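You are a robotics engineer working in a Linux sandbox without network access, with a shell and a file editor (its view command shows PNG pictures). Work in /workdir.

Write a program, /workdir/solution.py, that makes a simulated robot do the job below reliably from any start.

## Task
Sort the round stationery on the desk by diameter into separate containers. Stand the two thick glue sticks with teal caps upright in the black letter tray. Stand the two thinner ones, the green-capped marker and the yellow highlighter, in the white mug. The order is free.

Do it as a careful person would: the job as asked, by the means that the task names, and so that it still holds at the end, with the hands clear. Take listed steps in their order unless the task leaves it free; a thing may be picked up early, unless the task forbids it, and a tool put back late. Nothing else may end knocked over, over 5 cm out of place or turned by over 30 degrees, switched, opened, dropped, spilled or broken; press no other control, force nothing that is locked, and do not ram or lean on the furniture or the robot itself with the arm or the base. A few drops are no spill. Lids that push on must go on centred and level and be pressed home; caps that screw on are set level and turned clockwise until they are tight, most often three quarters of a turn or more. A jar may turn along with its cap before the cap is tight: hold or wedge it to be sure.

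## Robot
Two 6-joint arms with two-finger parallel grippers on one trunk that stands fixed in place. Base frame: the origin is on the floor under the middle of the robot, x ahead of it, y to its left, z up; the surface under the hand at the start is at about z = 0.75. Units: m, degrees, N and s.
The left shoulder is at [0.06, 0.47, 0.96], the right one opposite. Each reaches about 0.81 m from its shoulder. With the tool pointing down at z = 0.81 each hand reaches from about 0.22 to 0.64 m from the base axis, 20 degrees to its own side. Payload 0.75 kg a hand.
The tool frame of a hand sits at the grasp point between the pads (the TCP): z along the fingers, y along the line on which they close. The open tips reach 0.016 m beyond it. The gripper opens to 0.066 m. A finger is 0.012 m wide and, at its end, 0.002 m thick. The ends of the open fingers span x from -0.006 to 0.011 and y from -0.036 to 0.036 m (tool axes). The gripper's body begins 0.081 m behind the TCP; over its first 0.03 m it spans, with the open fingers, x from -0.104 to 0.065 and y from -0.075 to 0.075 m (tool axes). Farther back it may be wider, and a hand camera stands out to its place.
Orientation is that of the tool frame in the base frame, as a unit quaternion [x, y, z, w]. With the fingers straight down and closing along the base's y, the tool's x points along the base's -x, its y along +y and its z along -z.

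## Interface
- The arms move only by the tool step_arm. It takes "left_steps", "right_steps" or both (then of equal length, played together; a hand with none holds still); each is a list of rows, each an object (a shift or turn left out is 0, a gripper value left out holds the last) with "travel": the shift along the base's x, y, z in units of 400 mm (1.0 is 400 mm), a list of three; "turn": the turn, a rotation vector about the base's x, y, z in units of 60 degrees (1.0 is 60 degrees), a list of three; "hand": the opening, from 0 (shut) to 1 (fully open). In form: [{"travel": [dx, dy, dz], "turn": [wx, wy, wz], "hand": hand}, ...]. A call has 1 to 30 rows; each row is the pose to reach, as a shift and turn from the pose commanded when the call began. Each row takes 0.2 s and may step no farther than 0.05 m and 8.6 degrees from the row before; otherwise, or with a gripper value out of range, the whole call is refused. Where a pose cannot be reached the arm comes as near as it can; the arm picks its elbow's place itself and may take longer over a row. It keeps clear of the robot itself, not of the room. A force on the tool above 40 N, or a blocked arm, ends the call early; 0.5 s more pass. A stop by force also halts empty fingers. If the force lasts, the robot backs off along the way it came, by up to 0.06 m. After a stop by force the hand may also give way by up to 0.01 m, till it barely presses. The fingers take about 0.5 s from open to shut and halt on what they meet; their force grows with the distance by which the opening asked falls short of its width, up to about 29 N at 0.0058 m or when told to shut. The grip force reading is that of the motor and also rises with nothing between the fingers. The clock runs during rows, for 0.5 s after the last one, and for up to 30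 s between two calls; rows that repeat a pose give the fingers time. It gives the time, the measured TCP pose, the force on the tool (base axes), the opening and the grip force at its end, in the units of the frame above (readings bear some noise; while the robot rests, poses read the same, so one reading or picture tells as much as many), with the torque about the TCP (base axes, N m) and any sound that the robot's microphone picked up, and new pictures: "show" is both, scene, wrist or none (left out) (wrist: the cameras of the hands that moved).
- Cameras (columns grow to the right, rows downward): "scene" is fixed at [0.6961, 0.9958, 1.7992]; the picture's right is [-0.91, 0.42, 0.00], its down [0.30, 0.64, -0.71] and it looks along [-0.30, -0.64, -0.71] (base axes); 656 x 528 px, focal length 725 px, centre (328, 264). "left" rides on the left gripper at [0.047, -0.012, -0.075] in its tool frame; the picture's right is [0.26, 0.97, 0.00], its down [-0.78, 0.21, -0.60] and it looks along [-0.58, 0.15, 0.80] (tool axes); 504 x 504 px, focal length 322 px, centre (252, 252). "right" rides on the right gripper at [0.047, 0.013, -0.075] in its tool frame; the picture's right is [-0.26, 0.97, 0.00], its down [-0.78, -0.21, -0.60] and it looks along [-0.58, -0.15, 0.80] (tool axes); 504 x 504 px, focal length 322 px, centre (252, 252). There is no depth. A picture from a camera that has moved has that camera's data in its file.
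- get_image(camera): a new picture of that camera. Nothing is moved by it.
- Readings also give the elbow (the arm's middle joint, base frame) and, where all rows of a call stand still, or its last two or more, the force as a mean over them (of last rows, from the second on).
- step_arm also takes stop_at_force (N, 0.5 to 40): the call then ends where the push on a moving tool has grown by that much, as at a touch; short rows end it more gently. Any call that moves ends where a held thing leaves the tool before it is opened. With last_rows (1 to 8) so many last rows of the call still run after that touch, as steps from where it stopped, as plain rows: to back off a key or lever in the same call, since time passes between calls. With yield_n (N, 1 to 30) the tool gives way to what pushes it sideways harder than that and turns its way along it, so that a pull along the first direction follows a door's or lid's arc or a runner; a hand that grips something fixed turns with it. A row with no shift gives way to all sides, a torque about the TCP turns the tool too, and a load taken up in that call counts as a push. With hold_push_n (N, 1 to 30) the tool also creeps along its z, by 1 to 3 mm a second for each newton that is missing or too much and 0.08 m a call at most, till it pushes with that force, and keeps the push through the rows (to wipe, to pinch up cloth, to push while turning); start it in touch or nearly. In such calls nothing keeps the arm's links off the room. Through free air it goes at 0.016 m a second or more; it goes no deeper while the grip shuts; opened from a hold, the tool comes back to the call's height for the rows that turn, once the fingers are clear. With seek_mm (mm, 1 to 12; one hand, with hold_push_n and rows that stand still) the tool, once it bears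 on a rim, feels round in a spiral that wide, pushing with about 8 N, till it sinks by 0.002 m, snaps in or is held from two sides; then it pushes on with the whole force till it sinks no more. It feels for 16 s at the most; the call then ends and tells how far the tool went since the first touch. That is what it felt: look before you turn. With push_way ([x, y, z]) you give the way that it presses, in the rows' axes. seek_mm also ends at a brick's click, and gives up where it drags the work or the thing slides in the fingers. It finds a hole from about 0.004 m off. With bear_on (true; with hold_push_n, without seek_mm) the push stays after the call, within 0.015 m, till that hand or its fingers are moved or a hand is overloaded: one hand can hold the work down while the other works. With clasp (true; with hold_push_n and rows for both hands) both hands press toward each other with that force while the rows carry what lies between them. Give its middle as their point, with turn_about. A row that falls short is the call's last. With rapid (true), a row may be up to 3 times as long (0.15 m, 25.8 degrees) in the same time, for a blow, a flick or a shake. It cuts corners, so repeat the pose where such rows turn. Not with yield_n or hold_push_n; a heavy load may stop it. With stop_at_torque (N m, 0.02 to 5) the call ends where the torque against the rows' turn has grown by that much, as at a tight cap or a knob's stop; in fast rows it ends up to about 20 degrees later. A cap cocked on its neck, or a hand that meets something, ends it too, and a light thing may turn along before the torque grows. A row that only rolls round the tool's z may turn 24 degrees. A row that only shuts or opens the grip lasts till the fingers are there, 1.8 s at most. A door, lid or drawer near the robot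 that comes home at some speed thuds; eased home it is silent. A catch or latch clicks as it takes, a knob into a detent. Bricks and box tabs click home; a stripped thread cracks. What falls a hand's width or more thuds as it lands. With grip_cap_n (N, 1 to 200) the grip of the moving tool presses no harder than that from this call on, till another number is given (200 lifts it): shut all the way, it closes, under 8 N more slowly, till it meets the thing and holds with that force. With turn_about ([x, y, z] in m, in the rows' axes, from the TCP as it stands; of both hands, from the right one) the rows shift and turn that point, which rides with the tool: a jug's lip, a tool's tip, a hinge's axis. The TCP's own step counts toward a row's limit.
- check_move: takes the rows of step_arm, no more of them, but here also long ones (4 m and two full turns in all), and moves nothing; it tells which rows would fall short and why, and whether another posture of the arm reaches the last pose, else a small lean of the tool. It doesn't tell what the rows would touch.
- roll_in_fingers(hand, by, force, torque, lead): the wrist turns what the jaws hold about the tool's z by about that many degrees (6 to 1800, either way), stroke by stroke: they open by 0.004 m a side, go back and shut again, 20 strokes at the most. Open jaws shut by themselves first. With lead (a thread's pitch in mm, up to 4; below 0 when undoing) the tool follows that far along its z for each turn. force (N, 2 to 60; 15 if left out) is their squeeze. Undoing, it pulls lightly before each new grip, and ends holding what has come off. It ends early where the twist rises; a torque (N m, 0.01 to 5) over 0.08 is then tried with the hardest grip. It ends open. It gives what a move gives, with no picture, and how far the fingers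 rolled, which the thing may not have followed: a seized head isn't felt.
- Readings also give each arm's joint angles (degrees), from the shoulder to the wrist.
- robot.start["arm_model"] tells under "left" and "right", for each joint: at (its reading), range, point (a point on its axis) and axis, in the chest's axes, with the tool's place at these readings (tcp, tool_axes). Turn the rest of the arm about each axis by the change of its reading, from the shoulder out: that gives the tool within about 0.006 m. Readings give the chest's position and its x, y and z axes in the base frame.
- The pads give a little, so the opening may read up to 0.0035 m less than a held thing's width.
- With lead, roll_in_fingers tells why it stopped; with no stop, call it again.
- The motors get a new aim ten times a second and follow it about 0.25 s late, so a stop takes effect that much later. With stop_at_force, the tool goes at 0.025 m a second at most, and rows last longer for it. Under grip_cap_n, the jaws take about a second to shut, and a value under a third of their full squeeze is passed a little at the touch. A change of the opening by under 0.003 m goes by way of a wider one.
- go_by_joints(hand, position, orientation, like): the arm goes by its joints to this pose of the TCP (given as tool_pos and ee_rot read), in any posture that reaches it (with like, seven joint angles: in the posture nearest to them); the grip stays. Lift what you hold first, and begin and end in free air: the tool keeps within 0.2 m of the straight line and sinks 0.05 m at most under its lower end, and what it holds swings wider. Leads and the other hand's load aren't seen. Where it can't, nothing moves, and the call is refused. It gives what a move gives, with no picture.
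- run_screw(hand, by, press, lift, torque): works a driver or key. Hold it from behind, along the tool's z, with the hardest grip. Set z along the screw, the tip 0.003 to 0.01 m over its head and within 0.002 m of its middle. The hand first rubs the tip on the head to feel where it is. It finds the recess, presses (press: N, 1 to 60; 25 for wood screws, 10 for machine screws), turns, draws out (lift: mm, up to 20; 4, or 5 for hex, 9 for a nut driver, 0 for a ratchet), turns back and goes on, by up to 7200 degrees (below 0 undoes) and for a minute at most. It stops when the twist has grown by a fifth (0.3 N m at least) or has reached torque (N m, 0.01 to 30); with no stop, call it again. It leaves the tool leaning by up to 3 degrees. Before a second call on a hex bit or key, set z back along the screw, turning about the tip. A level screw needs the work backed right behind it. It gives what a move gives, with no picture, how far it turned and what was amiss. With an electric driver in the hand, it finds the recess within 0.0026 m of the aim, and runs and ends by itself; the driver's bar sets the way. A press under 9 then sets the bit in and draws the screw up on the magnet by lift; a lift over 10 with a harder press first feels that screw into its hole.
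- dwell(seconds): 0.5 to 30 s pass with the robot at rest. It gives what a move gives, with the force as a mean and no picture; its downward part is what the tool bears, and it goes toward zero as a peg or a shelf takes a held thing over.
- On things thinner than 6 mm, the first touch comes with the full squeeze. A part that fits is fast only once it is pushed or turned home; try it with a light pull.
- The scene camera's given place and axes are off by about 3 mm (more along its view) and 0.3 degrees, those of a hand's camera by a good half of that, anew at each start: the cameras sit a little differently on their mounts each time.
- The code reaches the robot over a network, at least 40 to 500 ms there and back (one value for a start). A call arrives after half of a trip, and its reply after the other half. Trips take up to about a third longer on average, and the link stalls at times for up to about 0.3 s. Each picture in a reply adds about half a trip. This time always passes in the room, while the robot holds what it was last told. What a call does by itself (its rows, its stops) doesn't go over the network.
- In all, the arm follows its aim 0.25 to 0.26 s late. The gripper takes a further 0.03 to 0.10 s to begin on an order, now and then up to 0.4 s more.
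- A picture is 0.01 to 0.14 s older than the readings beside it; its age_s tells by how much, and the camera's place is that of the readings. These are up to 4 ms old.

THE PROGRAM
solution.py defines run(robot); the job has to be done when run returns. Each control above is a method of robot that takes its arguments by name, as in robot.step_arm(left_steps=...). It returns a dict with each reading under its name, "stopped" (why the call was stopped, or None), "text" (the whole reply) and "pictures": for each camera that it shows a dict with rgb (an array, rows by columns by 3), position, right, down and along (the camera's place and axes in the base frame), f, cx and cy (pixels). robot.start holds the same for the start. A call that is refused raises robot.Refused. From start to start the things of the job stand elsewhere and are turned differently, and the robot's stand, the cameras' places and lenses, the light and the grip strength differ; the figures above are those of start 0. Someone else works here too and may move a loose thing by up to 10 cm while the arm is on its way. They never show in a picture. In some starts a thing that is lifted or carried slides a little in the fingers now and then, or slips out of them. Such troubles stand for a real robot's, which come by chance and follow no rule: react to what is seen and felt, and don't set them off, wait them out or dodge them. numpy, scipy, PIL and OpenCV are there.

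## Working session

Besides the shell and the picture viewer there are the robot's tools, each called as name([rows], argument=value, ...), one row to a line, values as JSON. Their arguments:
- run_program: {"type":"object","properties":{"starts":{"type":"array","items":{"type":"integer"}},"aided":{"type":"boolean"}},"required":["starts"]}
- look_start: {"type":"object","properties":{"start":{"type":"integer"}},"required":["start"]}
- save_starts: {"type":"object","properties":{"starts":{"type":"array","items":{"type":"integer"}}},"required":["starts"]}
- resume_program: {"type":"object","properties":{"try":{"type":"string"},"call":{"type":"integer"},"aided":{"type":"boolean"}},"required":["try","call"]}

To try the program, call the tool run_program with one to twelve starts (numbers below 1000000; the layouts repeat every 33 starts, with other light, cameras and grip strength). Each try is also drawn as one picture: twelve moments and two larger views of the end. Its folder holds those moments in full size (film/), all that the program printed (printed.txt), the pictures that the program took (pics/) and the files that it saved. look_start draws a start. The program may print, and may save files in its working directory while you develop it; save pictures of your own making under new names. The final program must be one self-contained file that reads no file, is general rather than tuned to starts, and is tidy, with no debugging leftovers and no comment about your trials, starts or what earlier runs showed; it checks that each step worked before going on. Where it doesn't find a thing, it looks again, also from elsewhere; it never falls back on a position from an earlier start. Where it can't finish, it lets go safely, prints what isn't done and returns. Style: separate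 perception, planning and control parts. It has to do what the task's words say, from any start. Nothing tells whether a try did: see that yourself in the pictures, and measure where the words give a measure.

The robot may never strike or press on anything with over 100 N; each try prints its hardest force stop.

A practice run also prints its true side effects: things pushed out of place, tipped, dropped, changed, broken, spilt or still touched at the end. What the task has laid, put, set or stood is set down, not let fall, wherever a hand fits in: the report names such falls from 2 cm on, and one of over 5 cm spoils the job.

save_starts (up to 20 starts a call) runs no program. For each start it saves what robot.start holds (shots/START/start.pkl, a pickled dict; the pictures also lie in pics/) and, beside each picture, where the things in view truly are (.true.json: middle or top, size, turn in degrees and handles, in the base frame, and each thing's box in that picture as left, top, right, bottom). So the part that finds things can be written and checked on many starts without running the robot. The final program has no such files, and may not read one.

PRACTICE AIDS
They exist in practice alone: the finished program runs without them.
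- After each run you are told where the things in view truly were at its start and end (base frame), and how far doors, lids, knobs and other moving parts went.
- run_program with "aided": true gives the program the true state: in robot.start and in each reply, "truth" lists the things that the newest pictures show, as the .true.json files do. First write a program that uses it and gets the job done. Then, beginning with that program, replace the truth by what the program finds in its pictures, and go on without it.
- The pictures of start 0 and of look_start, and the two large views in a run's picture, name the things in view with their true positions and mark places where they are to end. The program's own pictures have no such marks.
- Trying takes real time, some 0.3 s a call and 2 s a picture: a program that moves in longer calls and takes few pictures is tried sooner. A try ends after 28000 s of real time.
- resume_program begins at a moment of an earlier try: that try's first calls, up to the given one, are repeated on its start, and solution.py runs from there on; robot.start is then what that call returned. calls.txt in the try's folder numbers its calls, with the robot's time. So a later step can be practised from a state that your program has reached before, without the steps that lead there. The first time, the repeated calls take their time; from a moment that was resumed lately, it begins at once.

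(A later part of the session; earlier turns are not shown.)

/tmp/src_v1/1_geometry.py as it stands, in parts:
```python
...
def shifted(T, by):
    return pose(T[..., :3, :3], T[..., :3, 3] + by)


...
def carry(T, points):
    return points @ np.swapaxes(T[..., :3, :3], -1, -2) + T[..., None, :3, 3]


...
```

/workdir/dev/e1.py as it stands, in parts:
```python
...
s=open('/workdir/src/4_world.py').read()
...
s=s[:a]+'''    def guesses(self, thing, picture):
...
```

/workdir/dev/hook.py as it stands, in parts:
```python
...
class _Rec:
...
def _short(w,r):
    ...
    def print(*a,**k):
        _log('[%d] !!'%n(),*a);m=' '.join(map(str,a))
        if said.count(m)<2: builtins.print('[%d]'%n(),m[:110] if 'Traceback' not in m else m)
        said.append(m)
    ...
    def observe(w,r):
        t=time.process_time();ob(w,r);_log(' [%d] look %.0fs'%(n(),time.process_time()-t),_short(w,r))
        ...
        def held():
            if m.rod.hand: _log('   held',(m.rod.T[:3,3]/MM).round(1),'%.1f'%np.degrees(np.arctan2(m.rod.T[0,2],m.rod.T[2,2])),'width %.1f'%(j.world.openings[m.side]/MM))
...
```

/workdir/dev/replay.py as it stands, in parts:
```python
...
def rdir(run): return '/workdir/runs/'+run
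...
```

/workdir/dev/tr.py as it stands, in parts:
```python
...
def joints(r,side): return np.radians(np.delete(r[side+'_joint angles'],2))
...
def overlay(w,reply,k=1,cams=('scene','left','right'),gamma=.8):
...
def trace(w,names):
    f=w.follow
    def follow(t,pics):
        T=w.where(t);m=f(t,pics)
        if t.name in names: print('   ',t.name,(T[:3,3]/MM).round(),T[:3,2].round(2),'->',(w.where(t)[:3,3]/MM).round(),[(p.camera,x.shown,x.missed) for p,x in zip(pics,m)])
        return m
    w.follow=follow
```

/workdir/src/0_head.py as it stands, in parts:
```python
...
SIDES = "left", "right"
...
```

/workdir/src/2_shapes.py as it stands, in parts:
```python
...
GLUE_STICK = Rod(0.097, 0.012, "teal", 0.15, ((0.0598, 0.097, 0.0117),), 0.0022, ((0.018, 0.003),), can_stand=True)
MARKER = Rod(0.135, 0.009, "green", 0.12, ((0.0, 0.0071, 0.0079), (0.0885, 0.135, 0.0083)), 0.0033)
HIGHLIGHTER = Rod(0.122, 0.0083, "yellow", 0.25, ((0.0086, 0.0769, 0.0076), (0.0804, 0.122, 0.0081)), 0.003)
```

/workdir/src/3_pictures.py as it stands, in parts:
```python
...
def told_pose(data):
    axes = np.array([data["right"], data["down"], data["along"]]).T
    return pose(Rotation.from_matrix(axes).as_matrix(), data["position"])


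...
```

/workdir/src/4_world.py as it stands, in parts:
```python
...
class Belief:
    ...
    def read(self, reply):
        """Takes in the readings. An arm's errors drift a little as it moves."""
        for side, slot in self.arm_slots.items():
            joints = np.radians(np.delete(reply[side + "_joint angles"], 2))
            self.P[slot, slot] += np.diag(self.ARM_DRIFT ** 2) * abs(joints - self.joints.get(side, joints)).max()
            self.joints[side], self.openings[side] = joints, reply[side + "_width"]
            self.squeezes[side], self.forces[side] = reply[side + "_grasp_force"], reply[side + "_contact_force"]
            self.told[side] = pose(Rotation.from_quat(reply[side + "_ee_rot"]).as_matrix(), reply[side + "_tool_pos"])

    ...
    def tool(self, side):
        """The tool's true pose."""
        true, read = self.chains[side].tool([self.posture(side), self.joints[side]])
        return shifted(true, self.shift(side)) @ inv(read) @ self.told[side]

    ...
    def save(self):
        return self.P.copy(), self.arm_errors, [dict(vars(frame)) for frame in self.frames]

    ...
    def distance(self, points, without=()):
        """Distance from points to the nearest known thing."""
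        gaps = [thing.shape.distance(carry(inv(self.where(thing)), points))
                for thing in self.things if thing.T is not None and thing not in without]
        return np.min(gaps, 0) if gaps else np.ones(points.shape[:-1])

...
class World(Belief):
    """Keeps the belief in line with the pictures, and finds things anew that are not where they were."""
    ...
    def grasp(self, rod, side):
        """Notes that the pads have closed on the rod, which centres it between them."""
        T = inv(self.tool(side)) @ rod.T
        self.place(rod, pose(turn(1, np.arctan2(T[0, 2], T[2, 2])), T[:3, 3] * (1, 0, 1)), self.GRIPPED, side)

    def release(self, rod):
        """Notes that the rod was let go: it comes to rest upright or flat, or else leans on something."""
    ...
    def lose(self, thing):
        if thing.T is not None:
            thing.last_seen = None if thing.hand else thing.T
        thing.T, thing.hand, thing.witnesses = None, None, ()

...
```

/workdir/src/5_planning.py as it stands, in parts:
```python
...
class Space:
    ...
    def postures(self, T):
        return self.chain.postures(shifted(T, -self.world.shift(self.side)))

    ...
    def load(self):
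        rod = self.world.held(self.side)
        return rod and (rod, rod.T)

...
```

View /tmp/m124.png

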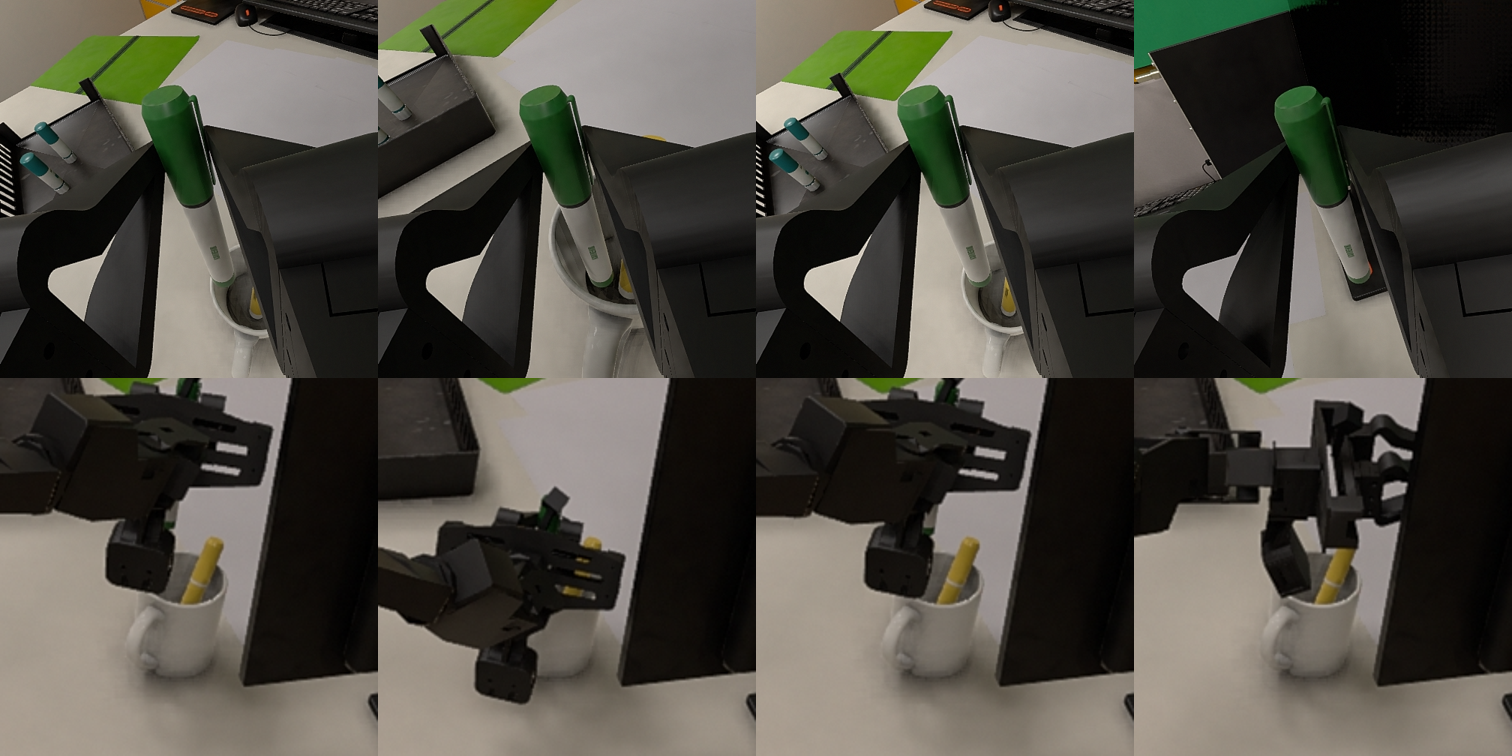

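run_program(starts=[113,124], aided=true)

```text
start 113: the program ran to its end; ended at 408 s after 194 calls; force stops 0; side effects: none; picture: runs/028_start113/film.png
truly, at the start (base frame, m): glue stick middle [0.352, 0.018, 0.798], turned 143.0 degrees; tray top [0.471, 0.275, 0.754], turned 100.0 degrees; glue stick middle [0.613, 0.062, 0.798], turned -37.0 degrees; marker pen middle [0.374, -0.2, 0.759], turned -57.0 degrees; mug middle [0.526, -0.093, 0.797], turned -4.0 degrees; highlighter middle [0.466, -0.211, 0.758], turned 116.0 degrees; right monitor power key middle [0.649, -0.267, 0.866], slid to -0.0 (shut 0.0, open 0.002); right monitor brighter key middle [0.675, -0.268, 0.867], slid to -0.0 (shut 0.0, open 0.002); right monitor dimmer key middle [0.697, -0.269, 0.868], slid to -0.0 (shut 0.0, open 0.002); letter tray middle [0.471, 0.275, 0.782], turned 100.0 degrees
truly, at the end (base frame, m): glue stick middle [0.534, 0.319, 0.802], turned -142.0 degrees; tray top [0.471, 0.275, 0.754], turned 100.0 degrees; glue stick middle [0.472, 0.273, 0.802], turned 7.0 degrees; marker pen middle [0.51, -0.08, 0.818], turned 41.0 degrees; mug middle [0.526, -0.093, 0.797], turned -4.0 degrees; highlighter middle [0.522, -0.09, 0.815], turned -142.0 degrees
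truly, parts that move: right monitor power key slides from 0 (shut) to 2 (open) mm: -0 at the start, -0 to -0 on the way, -0 at the end; right monitor brighter key slides from 0 (shut) to 2 (open) mm: -0 at the start, -0 to -0 on the way, -0 at the end; right monitor dimmer key slides from 0 (shut) to 2 (open) mm: -0 at the start, -0 to -0 on the way, -0 at the end; right monitor screen turns from 0 (shut) to 12 (open) degrees: 1.6 at the start, 1.6 to 1.6 on the way, 1.6 at the end; stapler arm turns from 0 (shut) to 9 (open) degrees: -0 at the start, -0 to -0 on the way, -0 at the end
[73] the right arm was stopped in row 13 (right hand): the held thing left the tool; the commanded pose is now the 
[73] the highlighter slipped out of the hand
[146] the highlighter is not to be seen
[194] Done: the glue sticks stand in the letter tray and the pens in the mug.

start 124: the program ran to its end; ended at 248 s after 113 calls; force stops 0; side effects: none; picture: runs/028_start124/film.png
truly, at the start (base frame, m): glue stick middle [0.44, -0.026, 0.798], turned 22.0 degrees; tray top [0.451, 0.358, 0.754], turned 175.0 degrees; glue stick middle [0.529, 0.083, 0.798], turned -169.0 degrees; marker pen middle [0.396, -0.157, 0.759], turned -163.0 degrees; mug middle [0.551, -0.091, 0.797], turned -143.0 degrees; highlighter middle [0.536, -0.338, 0.758], turned 148.0 degrees; letter tray middle [0.451, 0.358, 0.782], turned 175.0 degrees
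truly, at the end (base frame, m): glue stick middle [0.416, 0.291, 0.802], turned 96.0 degrees; tray top [0.451, 0.358, 0.754], turned 175.0 degrees; glue stick middle [0.452, 0.358, 0.802], turned -94.0 degrees; marker pen middle [0.582, -0.078, 0.823], turned 41.0 degrees; mug middle [0.551, -0.091, 0.797], turned -143.0 degrees; highlighter middle [0.567, -0.066, 0.815], turned 41.0 degrees; letter tray middle [0.451, 0.358, 0.782], turned 175.0 degrees
truly, parts that move: right monitor screen turns from 0 (shut) to 12 (open) degrees: 1.6 at the start, 1.6 to 1.6 on the way, 1.6 at the end; right monitor brighter key slides from 0 (shut) to 2 (open) mm: -0 at the start, -0 to -0 on the way, -0 at the end; right monitor dimmer key slides from 0 (shut) to 2 (open) mm: -0 at the start, -0 to -0 on the way, -0 at the end; right monitor tilt joint turns from -5 (shut) to 22 (open) degrees: 0 at the start, 0 to 0 on the way, 0 at the end; right monitor height slide slides from 0 (shut) to 100 (open) mm: 46.7 at the start, 46.7 to 46.7 on the way, 46.7 at the end; right mouse left button slides from 0 (shut) to 1 (open) mm: -0 at the start, -0 to -0 on the way, -0 at the end; right mouse right button slides from 0 (shut) to 1 (open) mm: -0 at the start, -0 to -0 on the way, -0 at the end; right mouse wheel turns from 0 (shut) to 360 (open) degrees: 0 at the start, 0 to 0 on the way, 0 at the end
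[29] EASE [3.0, -3.0, 10.0] [8.0, -6.0, 0.0] [ 0.4 -0.2  0.2]
[46] SLID -0.8deg [2.  0.  2.3]
[48] SLID -0.5deg [2.6 0.  3.7]
[50] EASE [2.0, -5.0, 13.0] [-4.0, 3.0, -0.0] [ 0.4 -0.3  0.3]
[53] EASE [3.0, -4.0, 11.0] [-4.0, 5.0, -1.0] [0.  0.1 0.3]
[65] EASE [-12.0, -5.0, 11.0] [6.0, 6.0, -3.0] [1.  0.6 0.1]
[95] SLID 0.0deg [-1.2  0.   1.2]
[113] Done: the glue sticks stand in the letter tray and the pens in the mug.
```

```bash
cd /workdir && cp old/solution_final_026.py solution.py && awk '/\[6[0-9]\] PICK/{p=1} p' runs/028_start113/trace.txt | sed -E 's/ fir:[^ ]* sec:[^ ]* let:[^ ]* mon:[^ ]*//' | cut -c1-150 | grep -v glide | head -75; cat dev/replay.py
```

```text
[63] PICK highlighter right cost 5.6 tilt -8 q [23 30 79  8 72 85] route 1 open 39 at [ 484 -250  766] in highlighter 
 [65] look 0s mug:1,0,0LS mar:0,1,0LRS hig:0,0,0LRS
 [67] look 0s mug:0,0,0LS mar:-1,1,0LRS hig:-1,0,0LRS
 [70] look 0s mug:0,0,0LS mar:-1,1,0LS hig:-1,0,0LRS
 [72] look 1s mug:0,0,0LS mar:-1,1,0LS hig@-1,0,0LRS
[73] !! the right arm was stopped in row 13 (right hand): the held thing left the tool; the commanded pose is now the measured one
[73] !! the highlighter slipped out of the hand
 [75] look 0s mug:0,0,0LS mar:-1,1,0LRS hig:-2,0,0LRS
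[76] PICK highlighter right cost 5.5 tilt -8 q [21 31 76  8 74 79] route 1 open 39 at [ 495 -261  767] in highlighter 
 [78] look 0s mug:0,0,0LS mar:0,1,0LRS hig:-1,0,0LRS
 [80] look 0s mug:0,0,0LS mar:0,1,0LS hig:-1,0,0LRS
 [83] look 0s mug:0,0,0LS mar:0,1,0LS hig:-1,0,0LRS
 [85] look 1s mug:0,0,0LS mar:0,1,0LS hig@-1,0,-1LRS
 [87] look 1s mug:0,0,0LS mar:0,1,0LRS hig@-1,1,1LRS
[87] SET highlighter right cost 2.7 tilt 73 q [ 57  36  78 -81  68 110] route 2 open 27 at [ 510 -106  863] in mug 
   held [41.2 -0.4 12.7] 83.3 width 14.8
 [90] look 1s mug:1,0,0LS mar:0,1,0LS hig@0,0,-1RS^170
 [92] look 1s mug:1,0,0RS mar:0,1,0L hig@1,0,0RS^170
 [95] look 0s mug:1,0,0RS mar:0,1,0 hig@1,-1,1S^170
   held [41.  -0.7 14.9] 82.9 width 14.9
 [98] look 1s mug:1,1,0LS mar:0,2,0LS hig:-3,-12,-17LS^29
[99] PICK marker right cost 3.0 tilt 23 q [  17   21   96 -157  -71   66] route 1 open 40 at [ 398 -236  767] in marker 
 [102] look 0s mug:1,1,0LS mar:0,2,0LRS hig:-3,-12,-17LS^29
 [104] look 0s mug:1,1,0LS mar:1,2,0LRS hig:-2,-12,-17LS^29
 [106] look 0s mug:1,1,0LS mar:1,2,0LRS hig:-2,-12,-17LS^29
 [108] look 1s mug:1,1,0LS mar@1,1,0LRS hig:-2,-13,-17LS^29
 [110] look 1s mug:1,0,0LS mar@0,2,0RS hig:-2,-13,-17LS^29
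[110] SET marker right cost 2.4 tilt -57 q [  27   31   74 -120  -59  -88] route 1 open 28 at [495 -81 871] in mug 
   held [-36.4  -0.8  25.4] 112.9 width 19.1
 [113] look 1s mug:1,0,0LRS mar@-2,0,1^10 hig:-2,-13,-17LS^29
 [115] look 1s mug:1,0,0LS mar@-1,1,1S^10 hig:-2,-13,-17LS^29
 [117] look 1s mug:1,0,0LS mar@-1,1,0^10 hig:-3,-12,-17S^29
   held [-36.6  -0.6  25.5] 112.7 width 18.9
 [120] look 0s mug:0,0,0LRS mar:0,-2,4S^32 hig:-4,-11,-17^29
 [124] look 1s mug:0,1,1LRS mar:-1,-2,2RS^32 hig:-
[124] VIEW right [ 518. -101.  818.] True
 [127] look 1s mug:0,0,0LRS mar:-2,-1,1RS^31 hig:-
[127] VIEW right [420. -50. 790.] True
 [130] look 1s mug:0,0,1LRS mar:-2,0,1RS^30 hig:-
[130] VIEW right [ 400. -350.  790.] True
 [133] look 0s mug:0,0,1LS mar:-2,0,1S^30 hig:-
[133] VIEW left [420. 300. 790.] True
 [136] look 0s mug:0,0,1S mar:-2,0,1S^30 hig:-
[136] VIEW left [600.  50. 790.] True
 [139] look 1s mug:0,0,1S mar:-2,0,1S^30 hig:-
[139] VIEW left [300. 100. 790.] True
 [143] look 1s mug:0,0,1LS mar:-1,0,1LS^30 hig:-
[143] VIEW right [ 550. -300.  790.] True
 [146] look 1s mug:0,0,1LS mar:-1,0,1LS^30 hig:-
[146] !! the highlighter is not to be seen
 [147] look 1s mug:0,0,1LS mar:-1,0,1LS^30 hig:-
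 [153] look 1s mug:0,1,1LRS mar:-1,0,1RS^30 hig:-
[153] VIEW right [ 518. -101.  818.] True
 [156] look 1s mug:0,1,1LRS mar:-2,0,1RS^30 hig:-
[156] VIEW right [420. -50. 790.] True
 [159] look 1s mug:0,1,1LRS mar:-2,1,0RS^29 hig:-
[159] VIEW right [ 400. -350.  790.] True
 [162] look 0s mug:0,1,1LS mar:-2,1,0S^29 hig:-
[162] VIEW left [420. 300. 790.] True
 [165] look 0s mug:0,1,1S mar:-2,1,0S^29 hig:-
[165] VIEW left [600.  50. 790.] True
 [168] look 1s mug:0,1,1S mar:-2,1,0S^29 hig:-
[168] VIEW left [300. 100. 790.] True
 [172] look 0s mug:0,1,1LS mar:-2,1,0LS^29 hig:-
[172] VIEW right [ 550. -300.  790.] True
 [175] look 0s mug:0,1,1LS mar:-2,1,0LS^29 hig:-
 [176] look 1s mug:0,1,1LS mar:-2,1,0LS^29 hig:-
 [182] look 1s mug:0,1,1LRS mar:-2,1,0LRS^29 hig:-4,-3,1R^148
[182] VIEW right [518. -93. 836.] True
 [185] look 1s mug:0,0,1LRS mar:-2,1,0LRS^29 hig:1,1,-2R^155
[185] VIEW right [523. -89. 833.] True
 [188] look 1s mug:0,1,1LRS mar:-2,1,0LRS^29 hig:0,0,0R^155
[188] VIEW right [522. -90. 835.] True
 [192] look 1s mug:0,1,1LRS mar:-2,1,0LRS^29 hig:-1,0,1R^155
[194] !! Done: the glue sticks stand in the letter tray and the pens in the mug.
from tr import *
import re,time,copy
np.set_printoptions(precision=2,suppress=True,linewidth=170)
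_h=open('/workdir/dev/hook.py').read();exec(_h[_h.index('_NAMES='):_h.index('_LINES')]);exec(_h[_h.index('def _short'):_h.index('def _instrument')])
def rdir(run): return '/workdir/runs/'+run
def getlog(run): return pickle.load(open(rdir(run)+'/log.pkl','rb'))
def unpack(run,r):
    r=dict(r)
    if isinstance(r.get('pictures'),int):
        P=pickle.load(open(rdir(run)+'/look_%03d.pkl'%r['pictures'],'rb'))
        r['pictures']={c:{**p,'rgb':cv2.imdecode(np.frombuffer(p['rgb'],'u1'),1)} for c,p in P.items()}
    return r
def replay(run,upto=10**9,show=False,each=None,w=None,frm=0):
    """perception only; grasp and release are inferred from the calls"""
    L=getlog(run)
    if w is None:
        st=unpack(run,L[0][2]);w=World(st);w.observe({**st,'pictures':{'scene':st['pictures']['scene']}});w.lose(w.tray);w.lose(w.monitor)
        if show: print(' [0]',_short(w,st))
    for k,(n,a,r) in enumerate(L):
        if k<=frm or isinstance(r,str): continue
        if k>upto: break
        side=next((s for s in SIDES if s+'_steps' in a),None);rows=a.get('%s_steps'%side,[{}]);hands=[x['hand'] for x in rows if 'hand' in x]
        if hands and hands[-1]>0 and w.held(side): w.release(w.held(side))
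        if isinstance(r['pictures'],int):
            if sum(isinstance(x[2],dict) and isinstance(x[2]['pictures'],int) for x in L[1:k])<1+(run>'014'): w.lose(w.monitor)
            r=unpack(run,r);t=time.process_time()
            if each and each(w,k,r): return w
            w.observe(r)
            if show: print(' [%d] %.0fs'%(k,time.process_time()-t),_short(w,r),flush=True)
        else: w.read(r)
        if hands and hands[-1]==0 and w.openings[side]>.008:
            tp=w.tool(side)[:3,3];rod=min([t for t in w.things if isinstance(t.shape,Rod) and t.T is not None],key=lambda t:t.shape.distance(carry(inv(t.T),tp[None]))[0]);w.grasp(rod,side)
        for s in SIDES:
            if w.held(s) and w.openings[s]<w.held(s).shape.radius: w.lose(w.held(s))
    return w
def reply(run,k): return unpack(run,getlog(run)[k][2])
if __name__=='__main__':
    replay(sys.argv[1],int(sys.argv[2]) if len(sys.argv)>2 else 10**9,True)
```

View /workdir/runs/028_start113/film.png

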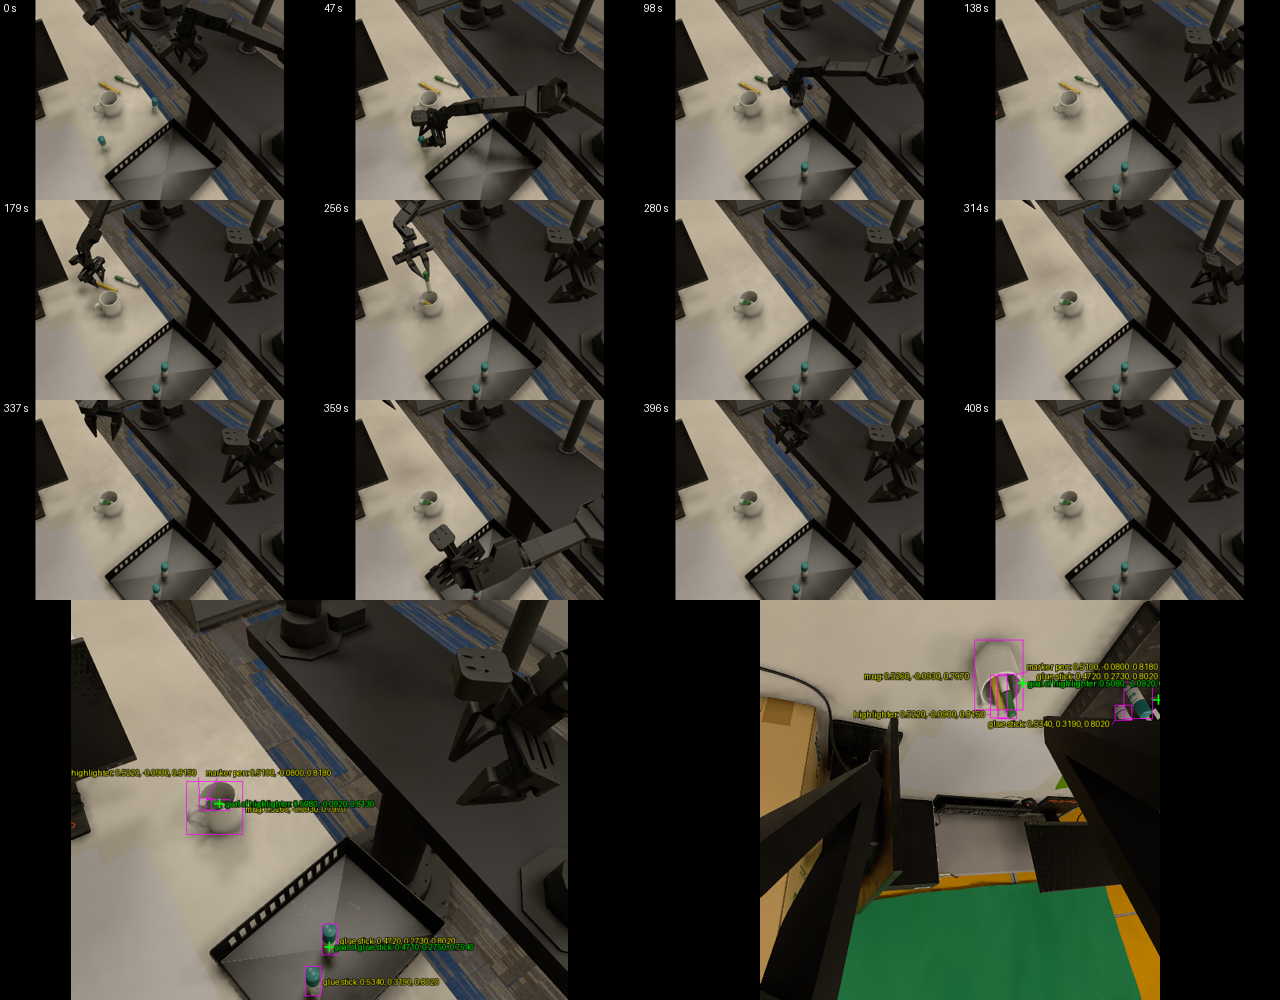

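```bash
cd /workdir && cat dev/lib.py | head -20; grep -n "def postures" -A32 src/1_geometry.py; grep -n "^class Match" -A62 src/3_pictures.py; grep -n "clean" src/2_shapes.py
```

```text
import glob,sys,os,importlib.util
def build():
    return ''.join(open(f).read() for f in sorted(glob.glob('/workdir/src/*.py')))
_p='/tmp/_built_%d.py'%os.getpid();open(_p,'w').write(build())
_spec=importlib.util.spec_from_file_location('_built',_p);S=importlib.util.module_from_spec(_spec);sys.modules['_built']=S;_spec.loader.exec_module(S)
from _built import *
115:    def postures(self, T, margin=0.08):
116-        """Both wrist solutions for the tool poses T, and which of them the arm can take."""
117-        R = T[..., :3, :3]
118-        wrist = T[..., :3, 3] - self.HAND * R[..., 2] - self.shoulder
119-        waist = np.arctan2(wrist[..., 1], wrist[..., 0])
120-        out, upper = np.hypot(wrist[..., 0], wrist[..., 1]), norm(self.UPPER_ARM)
121-        offset = np.arctan2(self.UPPER_ARM[0], self.UPPER_ARM[2])
122-        cosine = (out ** 2 + wrist[..., 2] ** 2 - upper ** 2 - self.FOREARM ** 2) / (2 * upper * self.FOREARM)
123-        bend = np.arccos(np.clip(cosine, -1, 1))
124-        lean = np.arctan2(out, wrist[..., 2]) - np.arctan2(
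125-            self.FOREARM * np.sin(bend), upper + self.FOREARM * np.cos(bend))
126-        M = np.swapaxes(turn(2, waist) @ turn(1, lean + bend), -1, -2) @ R
127-        q = np.stack([np.stack([
128-            self.sign * waist, lean - offset, bend + offset,
129-            self.sign * np.arctan2(f * M[..., 1, 2], f * M[..., 0, 2]),
130-            f * np.arccos(np.clip(M[..., 2, 2], -1, 1)),
131-            self.sign * np.arctan2(f * M[..., 2, 1], -f * M[..., 2, 0])], -1) for f in (1, -1)], -2)
132-        inside = (q > self.LIMITS[:, 0] + margin) & (q < self.LIMITS[:, 1] - margin)
133-        return q, inside.all(-1) & (abs(cosine) < 1 - margin)[..., None]
134-
135-    def hand_balls(self, opening):
136-        """Middles (tool frame) and radii of the balls that cover the hand; the fingers come first."""
137-        fingers = [(x, k * (opening * 500 + y), z, r) for xs, y, z, r in self.FINGER for x in xs for k in (1, -1)]
138-        body = [(x, y * self.sign, z, r) for x, y, z, r in self.BODY]
139-        balls = np.array(fingers + body) / 1000
140-        return balls[:, :3], balls[:, 3]
141-
142-    def link_balls(self, q):
143-        """Middles and radii of the balls that cover the forearm and the upper arm."""
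144-        frames = self.frames(q)
145-        elbow, wrist = frames[2][..., None, :3, 3], frames[4][..., None, :3, 3]
146-        part = np.linspace(0, 1, 7)[1:, None]
147-        middles = np.concatenate([wrist + part * (elbow - wrist), elbow + part[:4] * (self.shoulder - elbow)], -2)
168:class Match:
169-    """A shape fitted to a picture, starting from the pose T whose uncertainty is covariance."""
170-
171-    def __init__(self, picture, shape, T, covariance, hidden, rng):
172-        self.picture, self.T = picture, T
173-        self.shown = self.missed = self.share = 0
174-        outline = Outline(picture, shape, T, hidden)
175-        if len(outline.pixels) < 8:
176-            return
177-        twist = best_twist([outline], T[:3, 3], covariance, rng)
178-        stiffness = inv(covariance + 1e-12 * np.eye(6))
179-        for reach in (5, 3, 2):
180-            self.T = twisted(T, twist)
181-            outline = Outline(picture, shape, self.T, hidden)
182-            offsets, found, seen = outline.measure(reach)
183-            if found.sum() < 6:
184-                self.missed = int(seen.sum())
185-                return
186-            slopes = np.einsum("ni,nij->nj", outline.normals, outline.motion(self.T[:3, 3]))
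187-            noise, step = np.hypot(0.6, shape.slack * outline.scale), np.zeros(6)
188-            for limit in (3 * reach, 2 * reach, 4):
189-                trust = np.clip(1 - ((offsets - slopes @ step) / (limit * noise)) ** 2, 0, 1) ** 2
190-                weights = found * trust / noise ** 2 * min(1, 15 / found.sum())
191-                step = np.linalg.solve(stiffness + slopes.T * weights @ slopes,
192-                                       slopes.T @ (weights * offsets) - stiffness @ twist)
193-            twist = twist + step
194-        good = found & (abs(offsets - slopes @ step) < 2 * noise)
195-        self.local = carry(inv(self.T), outline.places[good])
196-        self.normals, self.weights = outline.normals[good], weights[good]
197-        self.pixels = (outline.pixels - outline.bulge + offsets[:, None] * outline.normals)[good]
198-        self.T = twisted(T, twist)
199-        self.shown, self.missed = int(good.sum()), int((seen & ~good).sum())
200-        self.share = self.shown / outline.count
201-
202-    @property
203-    def quality(self):
204-        return self.shown / max(self.shown + self.missed, 1)
205-
206-    def equations(self, T, pivot):
207-        """Weighted slopes (for a twist about pivot) and misses of the marks, were the shape at T."""
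208-        places, picture = carry(T, self.local), self.picture
209-        pixels, depths = picture.project(places)
210-        R, flat = picture.T[:3, :3], (pixels - picture.centre) / picture.f
211-        slope = self.normals @ R.T[:2] - np.sum(self.normals * flat, 1)[:, None] * R[:, 2]
212-        slope *= (picture.f / depths)[:, None]
213-        root = np.sqrt(self.weights)
214-        return (np.hstack([np.cross(places - pivot, slope), slope]) * root[:, None],
215-                np.sum(self.normals * (self.pixels - pixels), 1) * root)
216-
217-
218-class Imprint:
219-    """The edges of colour and print on a held rod, as its hand sees them. Later pictures tell how it has slid."""
220-
221-    SLIDE = np.array([9 * DEG, 5 * MM, 5 * MM])     # the usual turn about the tool's y, and shifts along its x and z
222-    PADS = np.array([0.0025, 0, 0.008])
223-
224-    def __init__(self, picture, shape, held, mount):
225-        self.shape, self.mount = shape, mount
226-        pixels = np.mgrid[0:picture.size[0]:2, 0:picture.size[1]:2].T
227-        rays = np.dstack([(pixels - picture.centre) / picture.f, np.ones(pixels.shape[:2])]) @ mount[:3, :3].T
228-        depths, gaps = np.full(rays.shape[:2], 0.03), np.ones(rays.shape[:2])
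229-        nearest = depths
230-        for _ in range(50):
10:# from the model's (slack), what share of its marks show in a clear view (clean), whether it is round about its z,
60:    slack, clean, is_round, focus = 0.4 * MM, 0.86, True, 0.02
97:    channel, contrast, slack, clean, is_round, focus = "light", 0.06, 0.4 * MM, 0.75, True, 0.09
139:    channel, contrast, slack, clean, is_round, focus = "dark", 0.4, 4 * MM, 0.75, False, 0.03
169:    channel, contrast, slack, clean, is_round, focus = "dark", 0.4, 4 * MM, 0.6, False, 0.15
```

save_starts(starts=[113,124])

```text
shots/113: start.pkl, pics/000_scene.true.json, pics/000_right.true.json, pics/000_left.true.json
shots/124: start.pkl, pics/000_scene.true.json, pics/000_right.true.json, pics/000_left.true.json
```

```bash
cd /workdir && python3 - <<'E'
import json,glob,numpy as np
d='runs/026_start113';prev=None;tr=[]
for f in sorted(glob.glob(d+'/pics/*_left.json')):
    k=f.split('/')[-1][:3]
    p=[np.array(json.load(open(f.replace('left',s)))['position'])*1000 for s in('left','right')]
    if prev is not None:
        dl=[np.linalg.norm(a-b) for a,b in zip(p,prev)];s=int(np.argmax(dl));tr.append('%s%s(%d,%d,%d)'%(k,'LR'[s],*p[s]))
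    prev=p
print(' '.join(tr))
print(' '.join(f.split('/')[-1][:3] for f in sorted(glob.glob('runs/027_start124/pics/*_left.json'))))
E
```

```text
006L(237,330,1228) 012L(178,270,1223) 018L(466,84,917) 020L(493,77,884) 022L(523,68,851) 025L(523,68,852) 027L(526,68,977) 029L(398,219,986) 032L(400,219,881) 034L(399,220,856) 038L(345,188,921) 042L(269,1,961) 044L(274,3,936) 046L(288,3,891) 048L(289,3,890) 050L(290,2,1020) 052L(484,242,1022) 056L(484,241,919) 059L(484,244,895) 063L(467,241,960) 069R(483,-227,974) 071R(476,-213,886) 073R(473,-207,842) 075R(473,-206,842) 077R(475,-204,971) 080R(439,-35,977) 082R(431,-32,874) 084R(433,-27,855) 086R(431,-28,975) 088R(430,-56,978) 092R(424,-51,879) 094R(427,-49,857) 097R(371,-37,940) 101R(409,-240,1000) 103R(392,-212,890) 105R(385,-206,849) 107R(384,-206,849) 109R(387,-208,1002) 113R(393,-48,987) 115R(394,-45,866) 118R(394,-45,836) 121R(284,-48,953) 124R(238,-341,1228)
000 006 012 018 020 022 024 026 029 031 034 039 043 047 050 052 054 057 060 063 066 072 075 077 079 081 086 090 093 096 099 101 103 105 107 110 112 114 121 122 125 128 132 135 137 140 143 146
```

```bash
cd /workdir && cat > dev/rebuild.py <<'E'
"""Replays perception for a try that kept no log: readings are rebuilt from the cameras' told poses."""
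from replay import *
import json
from PIL import Image
def looks(run): return [int(f.split('/')[-1][:3]) for f in sorted(glob.glob(rdir(run)+'/pics/*_scene.json'))]
def pics(run,k):
    return {c:{**json.load(open(rdir(run)+'/pics/%03d_%s.json'%(k,c))),'rgb':np.array(Image.open(rdir(run)+'/pics/%03d_%s.png'%(k,c)).convert('RGB'))} for c in('scene','left','right')}
def rebuild(run,start,events,upto,each=None,show=0,flips={}):
    """events: (first look of approach, look after closing, look after release, side)"""
    st=pickle.load(open('/workdir/shots/%d/start.pkl'%start,'rb'));w=World(st)
    mount={s:w.cameras[s].T.copy() for s in SIDES}
    w.observe({**st,'pictures':{'scene':st['pictures']['scene']}});w.lose(w.tray)
    for n,k in enumerate(looks(run)[1:]):
        if k>upto: break
        P=pics(run,k);r={'pictures':P}
        for s in SIDES:
            T=told_pose(P[s])@inv(mount[s]);q,ok=w.chains[s].postures(T,0)
            c=abs(q-w.joints[s]).sum(1)+99*~ok
            if w.held(s): c+=50*(np.sign(q[:,4])!=np.sign(w.joints[s][4]))
            if T[2,3]>1.15: c+=50*(q[:,4]<0)
            q=q[c.argmin() if (k,s) not in flips else 1-c.argmin()]
            r.update({s+'_joint angles':np.insert(np.degrees(q),2,0),s+'_ee_rot':Rotation.from_matrix(T[:3,:3]).as_quat(),s+'_tool_pos':T[:3,3],s+'_width':.066,s+'_grasp_force':0,s+'_contact_force':[0,0,0]})
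        for j,(a,b,c,s) in enumerate(events):
            d=[.0235,.0235,.0152,.019][j]
            if a<=k<=c: r[s+'_width']=d+.0225 if k<b else d if k<c else d+(.02 if j<2 else .01)
            if k==c: w.release(w.held(s))
            if k==b:
                w.read(r);tp=w.tool(s)[:3,3]
                w.grasp(min([t for t in w.things if isinstance(t.shape,Rod) and t.T is not None],key=lambda t:t.shape.distance(carry(inv(t.T),tp[None]))[0]),s)
        if n<2: w.lose(w.monitor)
        if each and each(w,k,r): return w
        w.observe(r)
        if k>=show: print(k,np.degrees(w.joints['right']).round(),re.sub(r' fir.* mon',' mon',_short(w,r)),flush=True)
    return w
E124=[(18,24,39,'left'),(43,52,66,'left'),(72,79,96,'right'),(99,105,140,'right')]
E113=[(18,25,38,'left'),(42,48,63,'left'),(69,75,97,'right'),(101,107,121,'right')]
if __name__=='__main__':
    def each(w,k,r):
        if k==int(sys.argv[3]): trace(w,['mug'])
    s=int(sys.argv[1])
    rebuild({113:'026_start113',124:'027_start124'}[s],s,{113:E113,124:E124}[s],int(sys.argv[2]),each,int(sys.argv[3])-15)
E
export OMP_NUM_THREADS=1; cd dev; (python3 rebuild.py 124 122 110 > /tmp/r124.txt 2>&1 & python3 rebuild.py 113 88 82 > /tmp/r113.txt 2>&1; wait); cut -c1-190 /tmp/r124.txt | head -50; echo; cut -c1-190 /tmp/r113.txt | head -30
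```

```text
Traceback (most recent call last):
  File "/workdir/dev/rebuild.py", line 41, in <module>
    rebuild({113:'026_start113',124:'027_start124'}[s],s,{113:E113,124:E124}[s],int(sys.argv[2]),each,int(sys.argv[3])-15)
    ~~~~~~~^^^^^^^^^^^^^^^^^^^^^^^^^^^^^^^^^^^^^^^^^^^^^^^^^^^^^^^^^^^^^^^^^^^^^^^^^^^^^^^^^^^^^^^^^^^^^^^^^^^^^^^^^^^^^^^
  File "/workdir/dev/rebuild.py", line 33, in rebuild
    if k>=show: print(k,np.degrees(w.joints['right']).round(),re.sub(r' fir.* mon',' mon',_short(w,r)),flush=True)
                                                                                          ^^^^^^
NameError: name '_short' is not defined. Did you mean: 'short'?

Traceback (most recent call last):
  File "/workdir/dev/rebuild.py", line 41, in <module>
    rebuild({113:'026_start113',124:'027_start124'}[s],s,{113:E113,124:E124}[s],int(sys.argv[2]),each,int(sys.argv[3])-15)
    ~~~~~~~^^^^^^^^^^^^^^^^^^^^^^^^^^^^^^^^^^^^^^^^^^^^^^^^^^^^^^^^^^^^^^^^^^^^^^^^^^^^^^^^^^^^^^^^^^^^^^^^^^^^^^^^^^^^^^^
  File "/workdir/dev/rebuild.py", line 33, in rebuild
    if k>=show: print(k,np.degrees(w.joints['right']).round(),re.sub(r' fir.* mon',' mon',_short(w,r)),flush=True)
                                                                                          ^^^^^^
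NameError: name '_short' is not defined. Did you mean: 'short'?
```

```bash
cd /workdir/dev; sed -i 's/^import json$/import json\nfrom replay import _short/' rebuild.py; export OMP_NUM_THREADS=1; (python3 rebuild.py 124 122 110 > /tmp/r124.txt 2>&1 & python3 rebuild.py 113 88 82 > /tmp/r113.txt 2>&1; wait); cut -c1-170 /tmp/r124.txt | head -50; echo; cut -c1-170 /tmp/r113.txt | head -30
```

```text
96 [ 54.  31.  84. -69.  45. -80.] mug:(562,-79,750)LRS mar:(393,-157,759)LS hig:(575,-76,815)LRS^23 mon:(557,-213,750)S
99 [ 50.  10. 105.  -6.  57.  40.] mug:(562,-79,750)LRS mar:(393,-157,759)LRS hig:(575,-76,816)LRS^23 mon:(557,-213,750)S
101 [ 49.  22. 110.  -7.  39.  40.] mug:(562,-79,750)LRS mar:(393,-157,759)LRS hig:(575,-76,816)LS^23 mon:(557,-213,750)S
103 [ 49.  29. 109.  -8.  34.  41.] mug:(562,-79,750)LS mar:(393,-157,759)LRS hig:(575,-76,816)LS^23 mon:(557,-213,750)S
105 [ 49.  29. 109.  -8.  33.  41.] mug:(562,-78,750)LS mar@(394,-156,760)LRS hig:(575,-76,816)LS^23 mon:(557,-213,750)S
107 [ 49.  12. 101.  -6.  58.  37.] mug:(562,-78,750)LS mar@(394,-156,913)LRS hig:(575,-76,816)LS^23 mon:(557,-213,750)S
    mug [562. -78. 750.] [-0. -0.  1.] -> [562. -78. 750.] [('scene', 22, 1), ('left', 32, 1), ('right', 16, 0)]
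110 [33. 26. 89. 98. 24. 74.] mug:(562,-78,750)LRS mar@(547,-63,971)R^10 hig:(575,-76,816)LS^23 mon:(557,-213,750)S
    mug [562. -78. 750.] [-0. -0.  1.] -> [562. -78. 750.] [('scene', 0, 0), ('left', 27, 2), ('right', 14, 2)]
112 [ 33.  39.  93. 126.  31.  41.] mug:(562,-78,750)L mar@(548,-65,851)R^9 hig:(575,-76,816)L^23 mon:(557,-213,750)S
    mug [562. -78. 750.] [-0. -0.  1.] -> [562. -78. 750.] [('scene', 20, 2), ('left', 32, 1), ('right', 18, 1)]
114 [33. 27. 88. 97. 24. 74.] mug:(562,-78,750)LRS mar@(550,-64,965)R^10 hig:(575,-76,816)LRS^23 mon:(557,-213,750)S
    mug [562. -78. 750.] [-0. -0.  1.] -> [562. -78. 750.] [('scene', 19, 0), ('left', 32, 1), ('right', 0, 0)]
121 [  45.   40.   78. -108.   63.  -54.] mug:(562,-78,750)LS mar@(630,-173,976)^9 hig:(575,-76,816)LS^23 mon:(557,-213,750)S
    mug [562. -78. 750.] [-0. -0.  1.] -> [562. -78. 750.] [('scene', 20, 0), ('left', 32, 1), ('right', 0, 0)]
122 [  45.   40.   77. -108.   63.  -54.] mug:(562,-78,750)LS mar@(632,-173,976)^9 hig:(575,-76,816)LS^23 mon:(557,-213,750)S

69 [23. 29. 80.  3. 73. 83.] mug:(508,-92,750)LS mar:(373,-199,759)LRS hig:(465,-211,758)LRS mon:(610,-263,750)S
71 [25. 37. 85.  4. 60. 83.] mug:(507,-92,750)LS mar:(374,-199,759)LRS hig:(465,-211,758)LRS mon:(610,-263,750)S
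73 [26. 42. 86.  4. 55. 82.] mug:(507,-92,750)LS mar:(374,-199,759)LS hig:(465,-211,759)LRS mon:(610,-263,750)S
75 [26. 42. 86.  4. 54. 83.] mug:(507,-91,750)LS mar:(374,-199,759)LS hig@(465,-211,759)LRS mon:(610,-263,750)S
77 [26. 30. 79.  2. 73. 86.] mug:(507,-92,750)LS mar:(374,-199,759)LRS hig@(464,-209,890)LRS mon:(610,-263,750)S
80 [ 59.  41.  68. -84.  70. 102.] mug:(507,-92,750)LS mar:(374,-199,759)L hig@(524,-84,947)RS^170 mon:(612,-263,750)RS
    mug [507. -92. 750.] [-0.  0.  1.] -> [507. -91. 750.] [('scene', 23, 3), ('left', 7, 0), ('right', 16, 1)]
82 [ 60.  49.  73. -89.  67. 117.] mug:(507,-92,750)RS mar:(374,-199,759)L hig@(517,-82,846)RS^170 mon:(613,-262,750)RS
    mug [507. -92. 750.] [0. 0. 1.] -> [507. -92. 750.] [('scene', 25, 0), ('left', 0, 4), ('right', 22, 11)]
84 [ 60.  53.  70. -89.  68. 118.] mug:(507,-92,750)RS mar:(374,-199,759) hig@(519,-77,827)^170 mon:(612,-262,750)RS
    mug [507. -92. 750.] [0. 0. 1.] -> [507. -92. 750.] [('scene', 43, 1), ('left', 36, 1), ('right', 0, 0)]
86 [ 60.  41.  67. -82.  70. 102.] mug:(507,-92,750)LS mar:(374,-199,759)L hig@(516,-76,946)RS^170 mon:(613,-262,750)RS
    mug [507. -92. 750.] [0. 0. 1.] -> [507. -92. 750.] [('scene', 44, 4), ('left', 37, 1), ('right', 0, 0)]
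88 [ 59.  36.  76. -84.  69. 106.] mug:(507,-92,750)LS mar:(374,-199,759)L hig@(514,-106,949)RS^170 mon:(613,-262,750)RS
```

```bash
cd /workdir/dev; cat > /tmp/t124.py <<'E'
import sys;sys.path.insert(0,'/workdir/dev')
from rebuild import *
from replay import _short
keep={}
def each(w,k,r):
    if k>=110: keep[k]=(copy.deepcopy(w),r)
rebuild('027_start124',124,E124,122,each,999)
pickle.dump(keep,open('/tmp/keep124.pkl','wb'))
E
export OMP_NUM_THREADS=1; python3 /tmp/t124.py; cat > /tmp/t2.py <<'E'
import sys;sys.path.insert(0,'/workdir/dev')
from rebuild import *
from replay import _short
keep=pickle.load(open('/tmp/keep124.pkl','rb'))
def fix(w):
    w.marker.shape,w.highlighter.shape=MARKER,HIGHLIGHTER
    for s in w.sticks: s.shape=GLUE_STICK
    return w
for k in (112,114):
  for lose in (0,1):
    for seed in range(4):
        w=fix(copy.deepcopy(keep[k][0]));w.rng=np.random.default_rng(seed)
        if lose: w.lose(w.mug)
        w.observe(keep[k][1]);print(k,lose,seed,re.sub(r' fir.*','',_short(w,{})))
w=fix(copy.deepcopy(keep[114][0]));w.read(keep[114][1]);w.mug.T=shifted(w.mug.T,np.array([.07,-.1,0]))
ims=overlay(w,keep[114][1]);Image.fromarray(np.hstack([i[:504] for i in ims])).save('/tmp/o.png')
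E
python3 /tmp/t2.py
```

```text
112 0 0 mug:(562,-78,750)L mar@(548,-65,851)R^9 hig:(575,-76,816)L^23
112 0 1 mug:(562,-78,750)L mar@(548,-65,851)R^9 hig:(575,-76,816)L^23
112 0 2 mug:(562,-78,750)L mar@(548,-65,851)R^9 hig:(575,-76,816)L^23
112 0 3 mug:(562,-78,750)LR mar@(548,-65,852)R^9 hig:(575,-76,816)L^23
112 1 0 mug:(561,-79,750)LR mar@(548,-64,851)R^9 hig:(575,-76,816)L^23
112 1 1 mug:(561,-79,750)LR mar@(548,-64,851)R^9 hig:(575,-76,816)L^23
112 1 2 mug:(561,-79,750)LR mar@(548,-64,851)R^9 hig:(575,-76,816)L^23
112 1 3 mug:(561,-79,750)LR mar@(548,-64,851)R^9 hig:(575,-76,816)L^23
114 0 0 mug:(562,-78,750)LRS mar@(550,-64,965)R^10 hig:(575,-76,816)LRS^23
114 0 1 mug:(562,-78,750)LRS mar@(550,-64,965)R^10 hig:(575,-76,816)LRS^23
114 0 2 mug:(562,-78,750)LRS mar@(550,-64,965)R^10 hig:(575,-76,816)LRS^23
114 0 3 mug:(562,-78,750)LRS mar@(550,-64,965)R^10 hig:(575,-76,816)LRS^23
114 1 0 mug:(563,-78,750)LRS mar@(550,-64,965)R^10 hig:(576,-76,815)LRS^22
114 1 1 mug:(563,-78,750)LRS mar@(550,-64,965)R^10 hig:(576,-76,815)LRS^22
114 1 2 mug:(563,-78,750)LRS mar@(550,-64,965)R^10 hig:(576,-76,815)LRS^22
114 1 3 mug:(563,-78,750)LRS mar@(550,-64,965)R^10 hig:(576,-76,815)LRS^22
```

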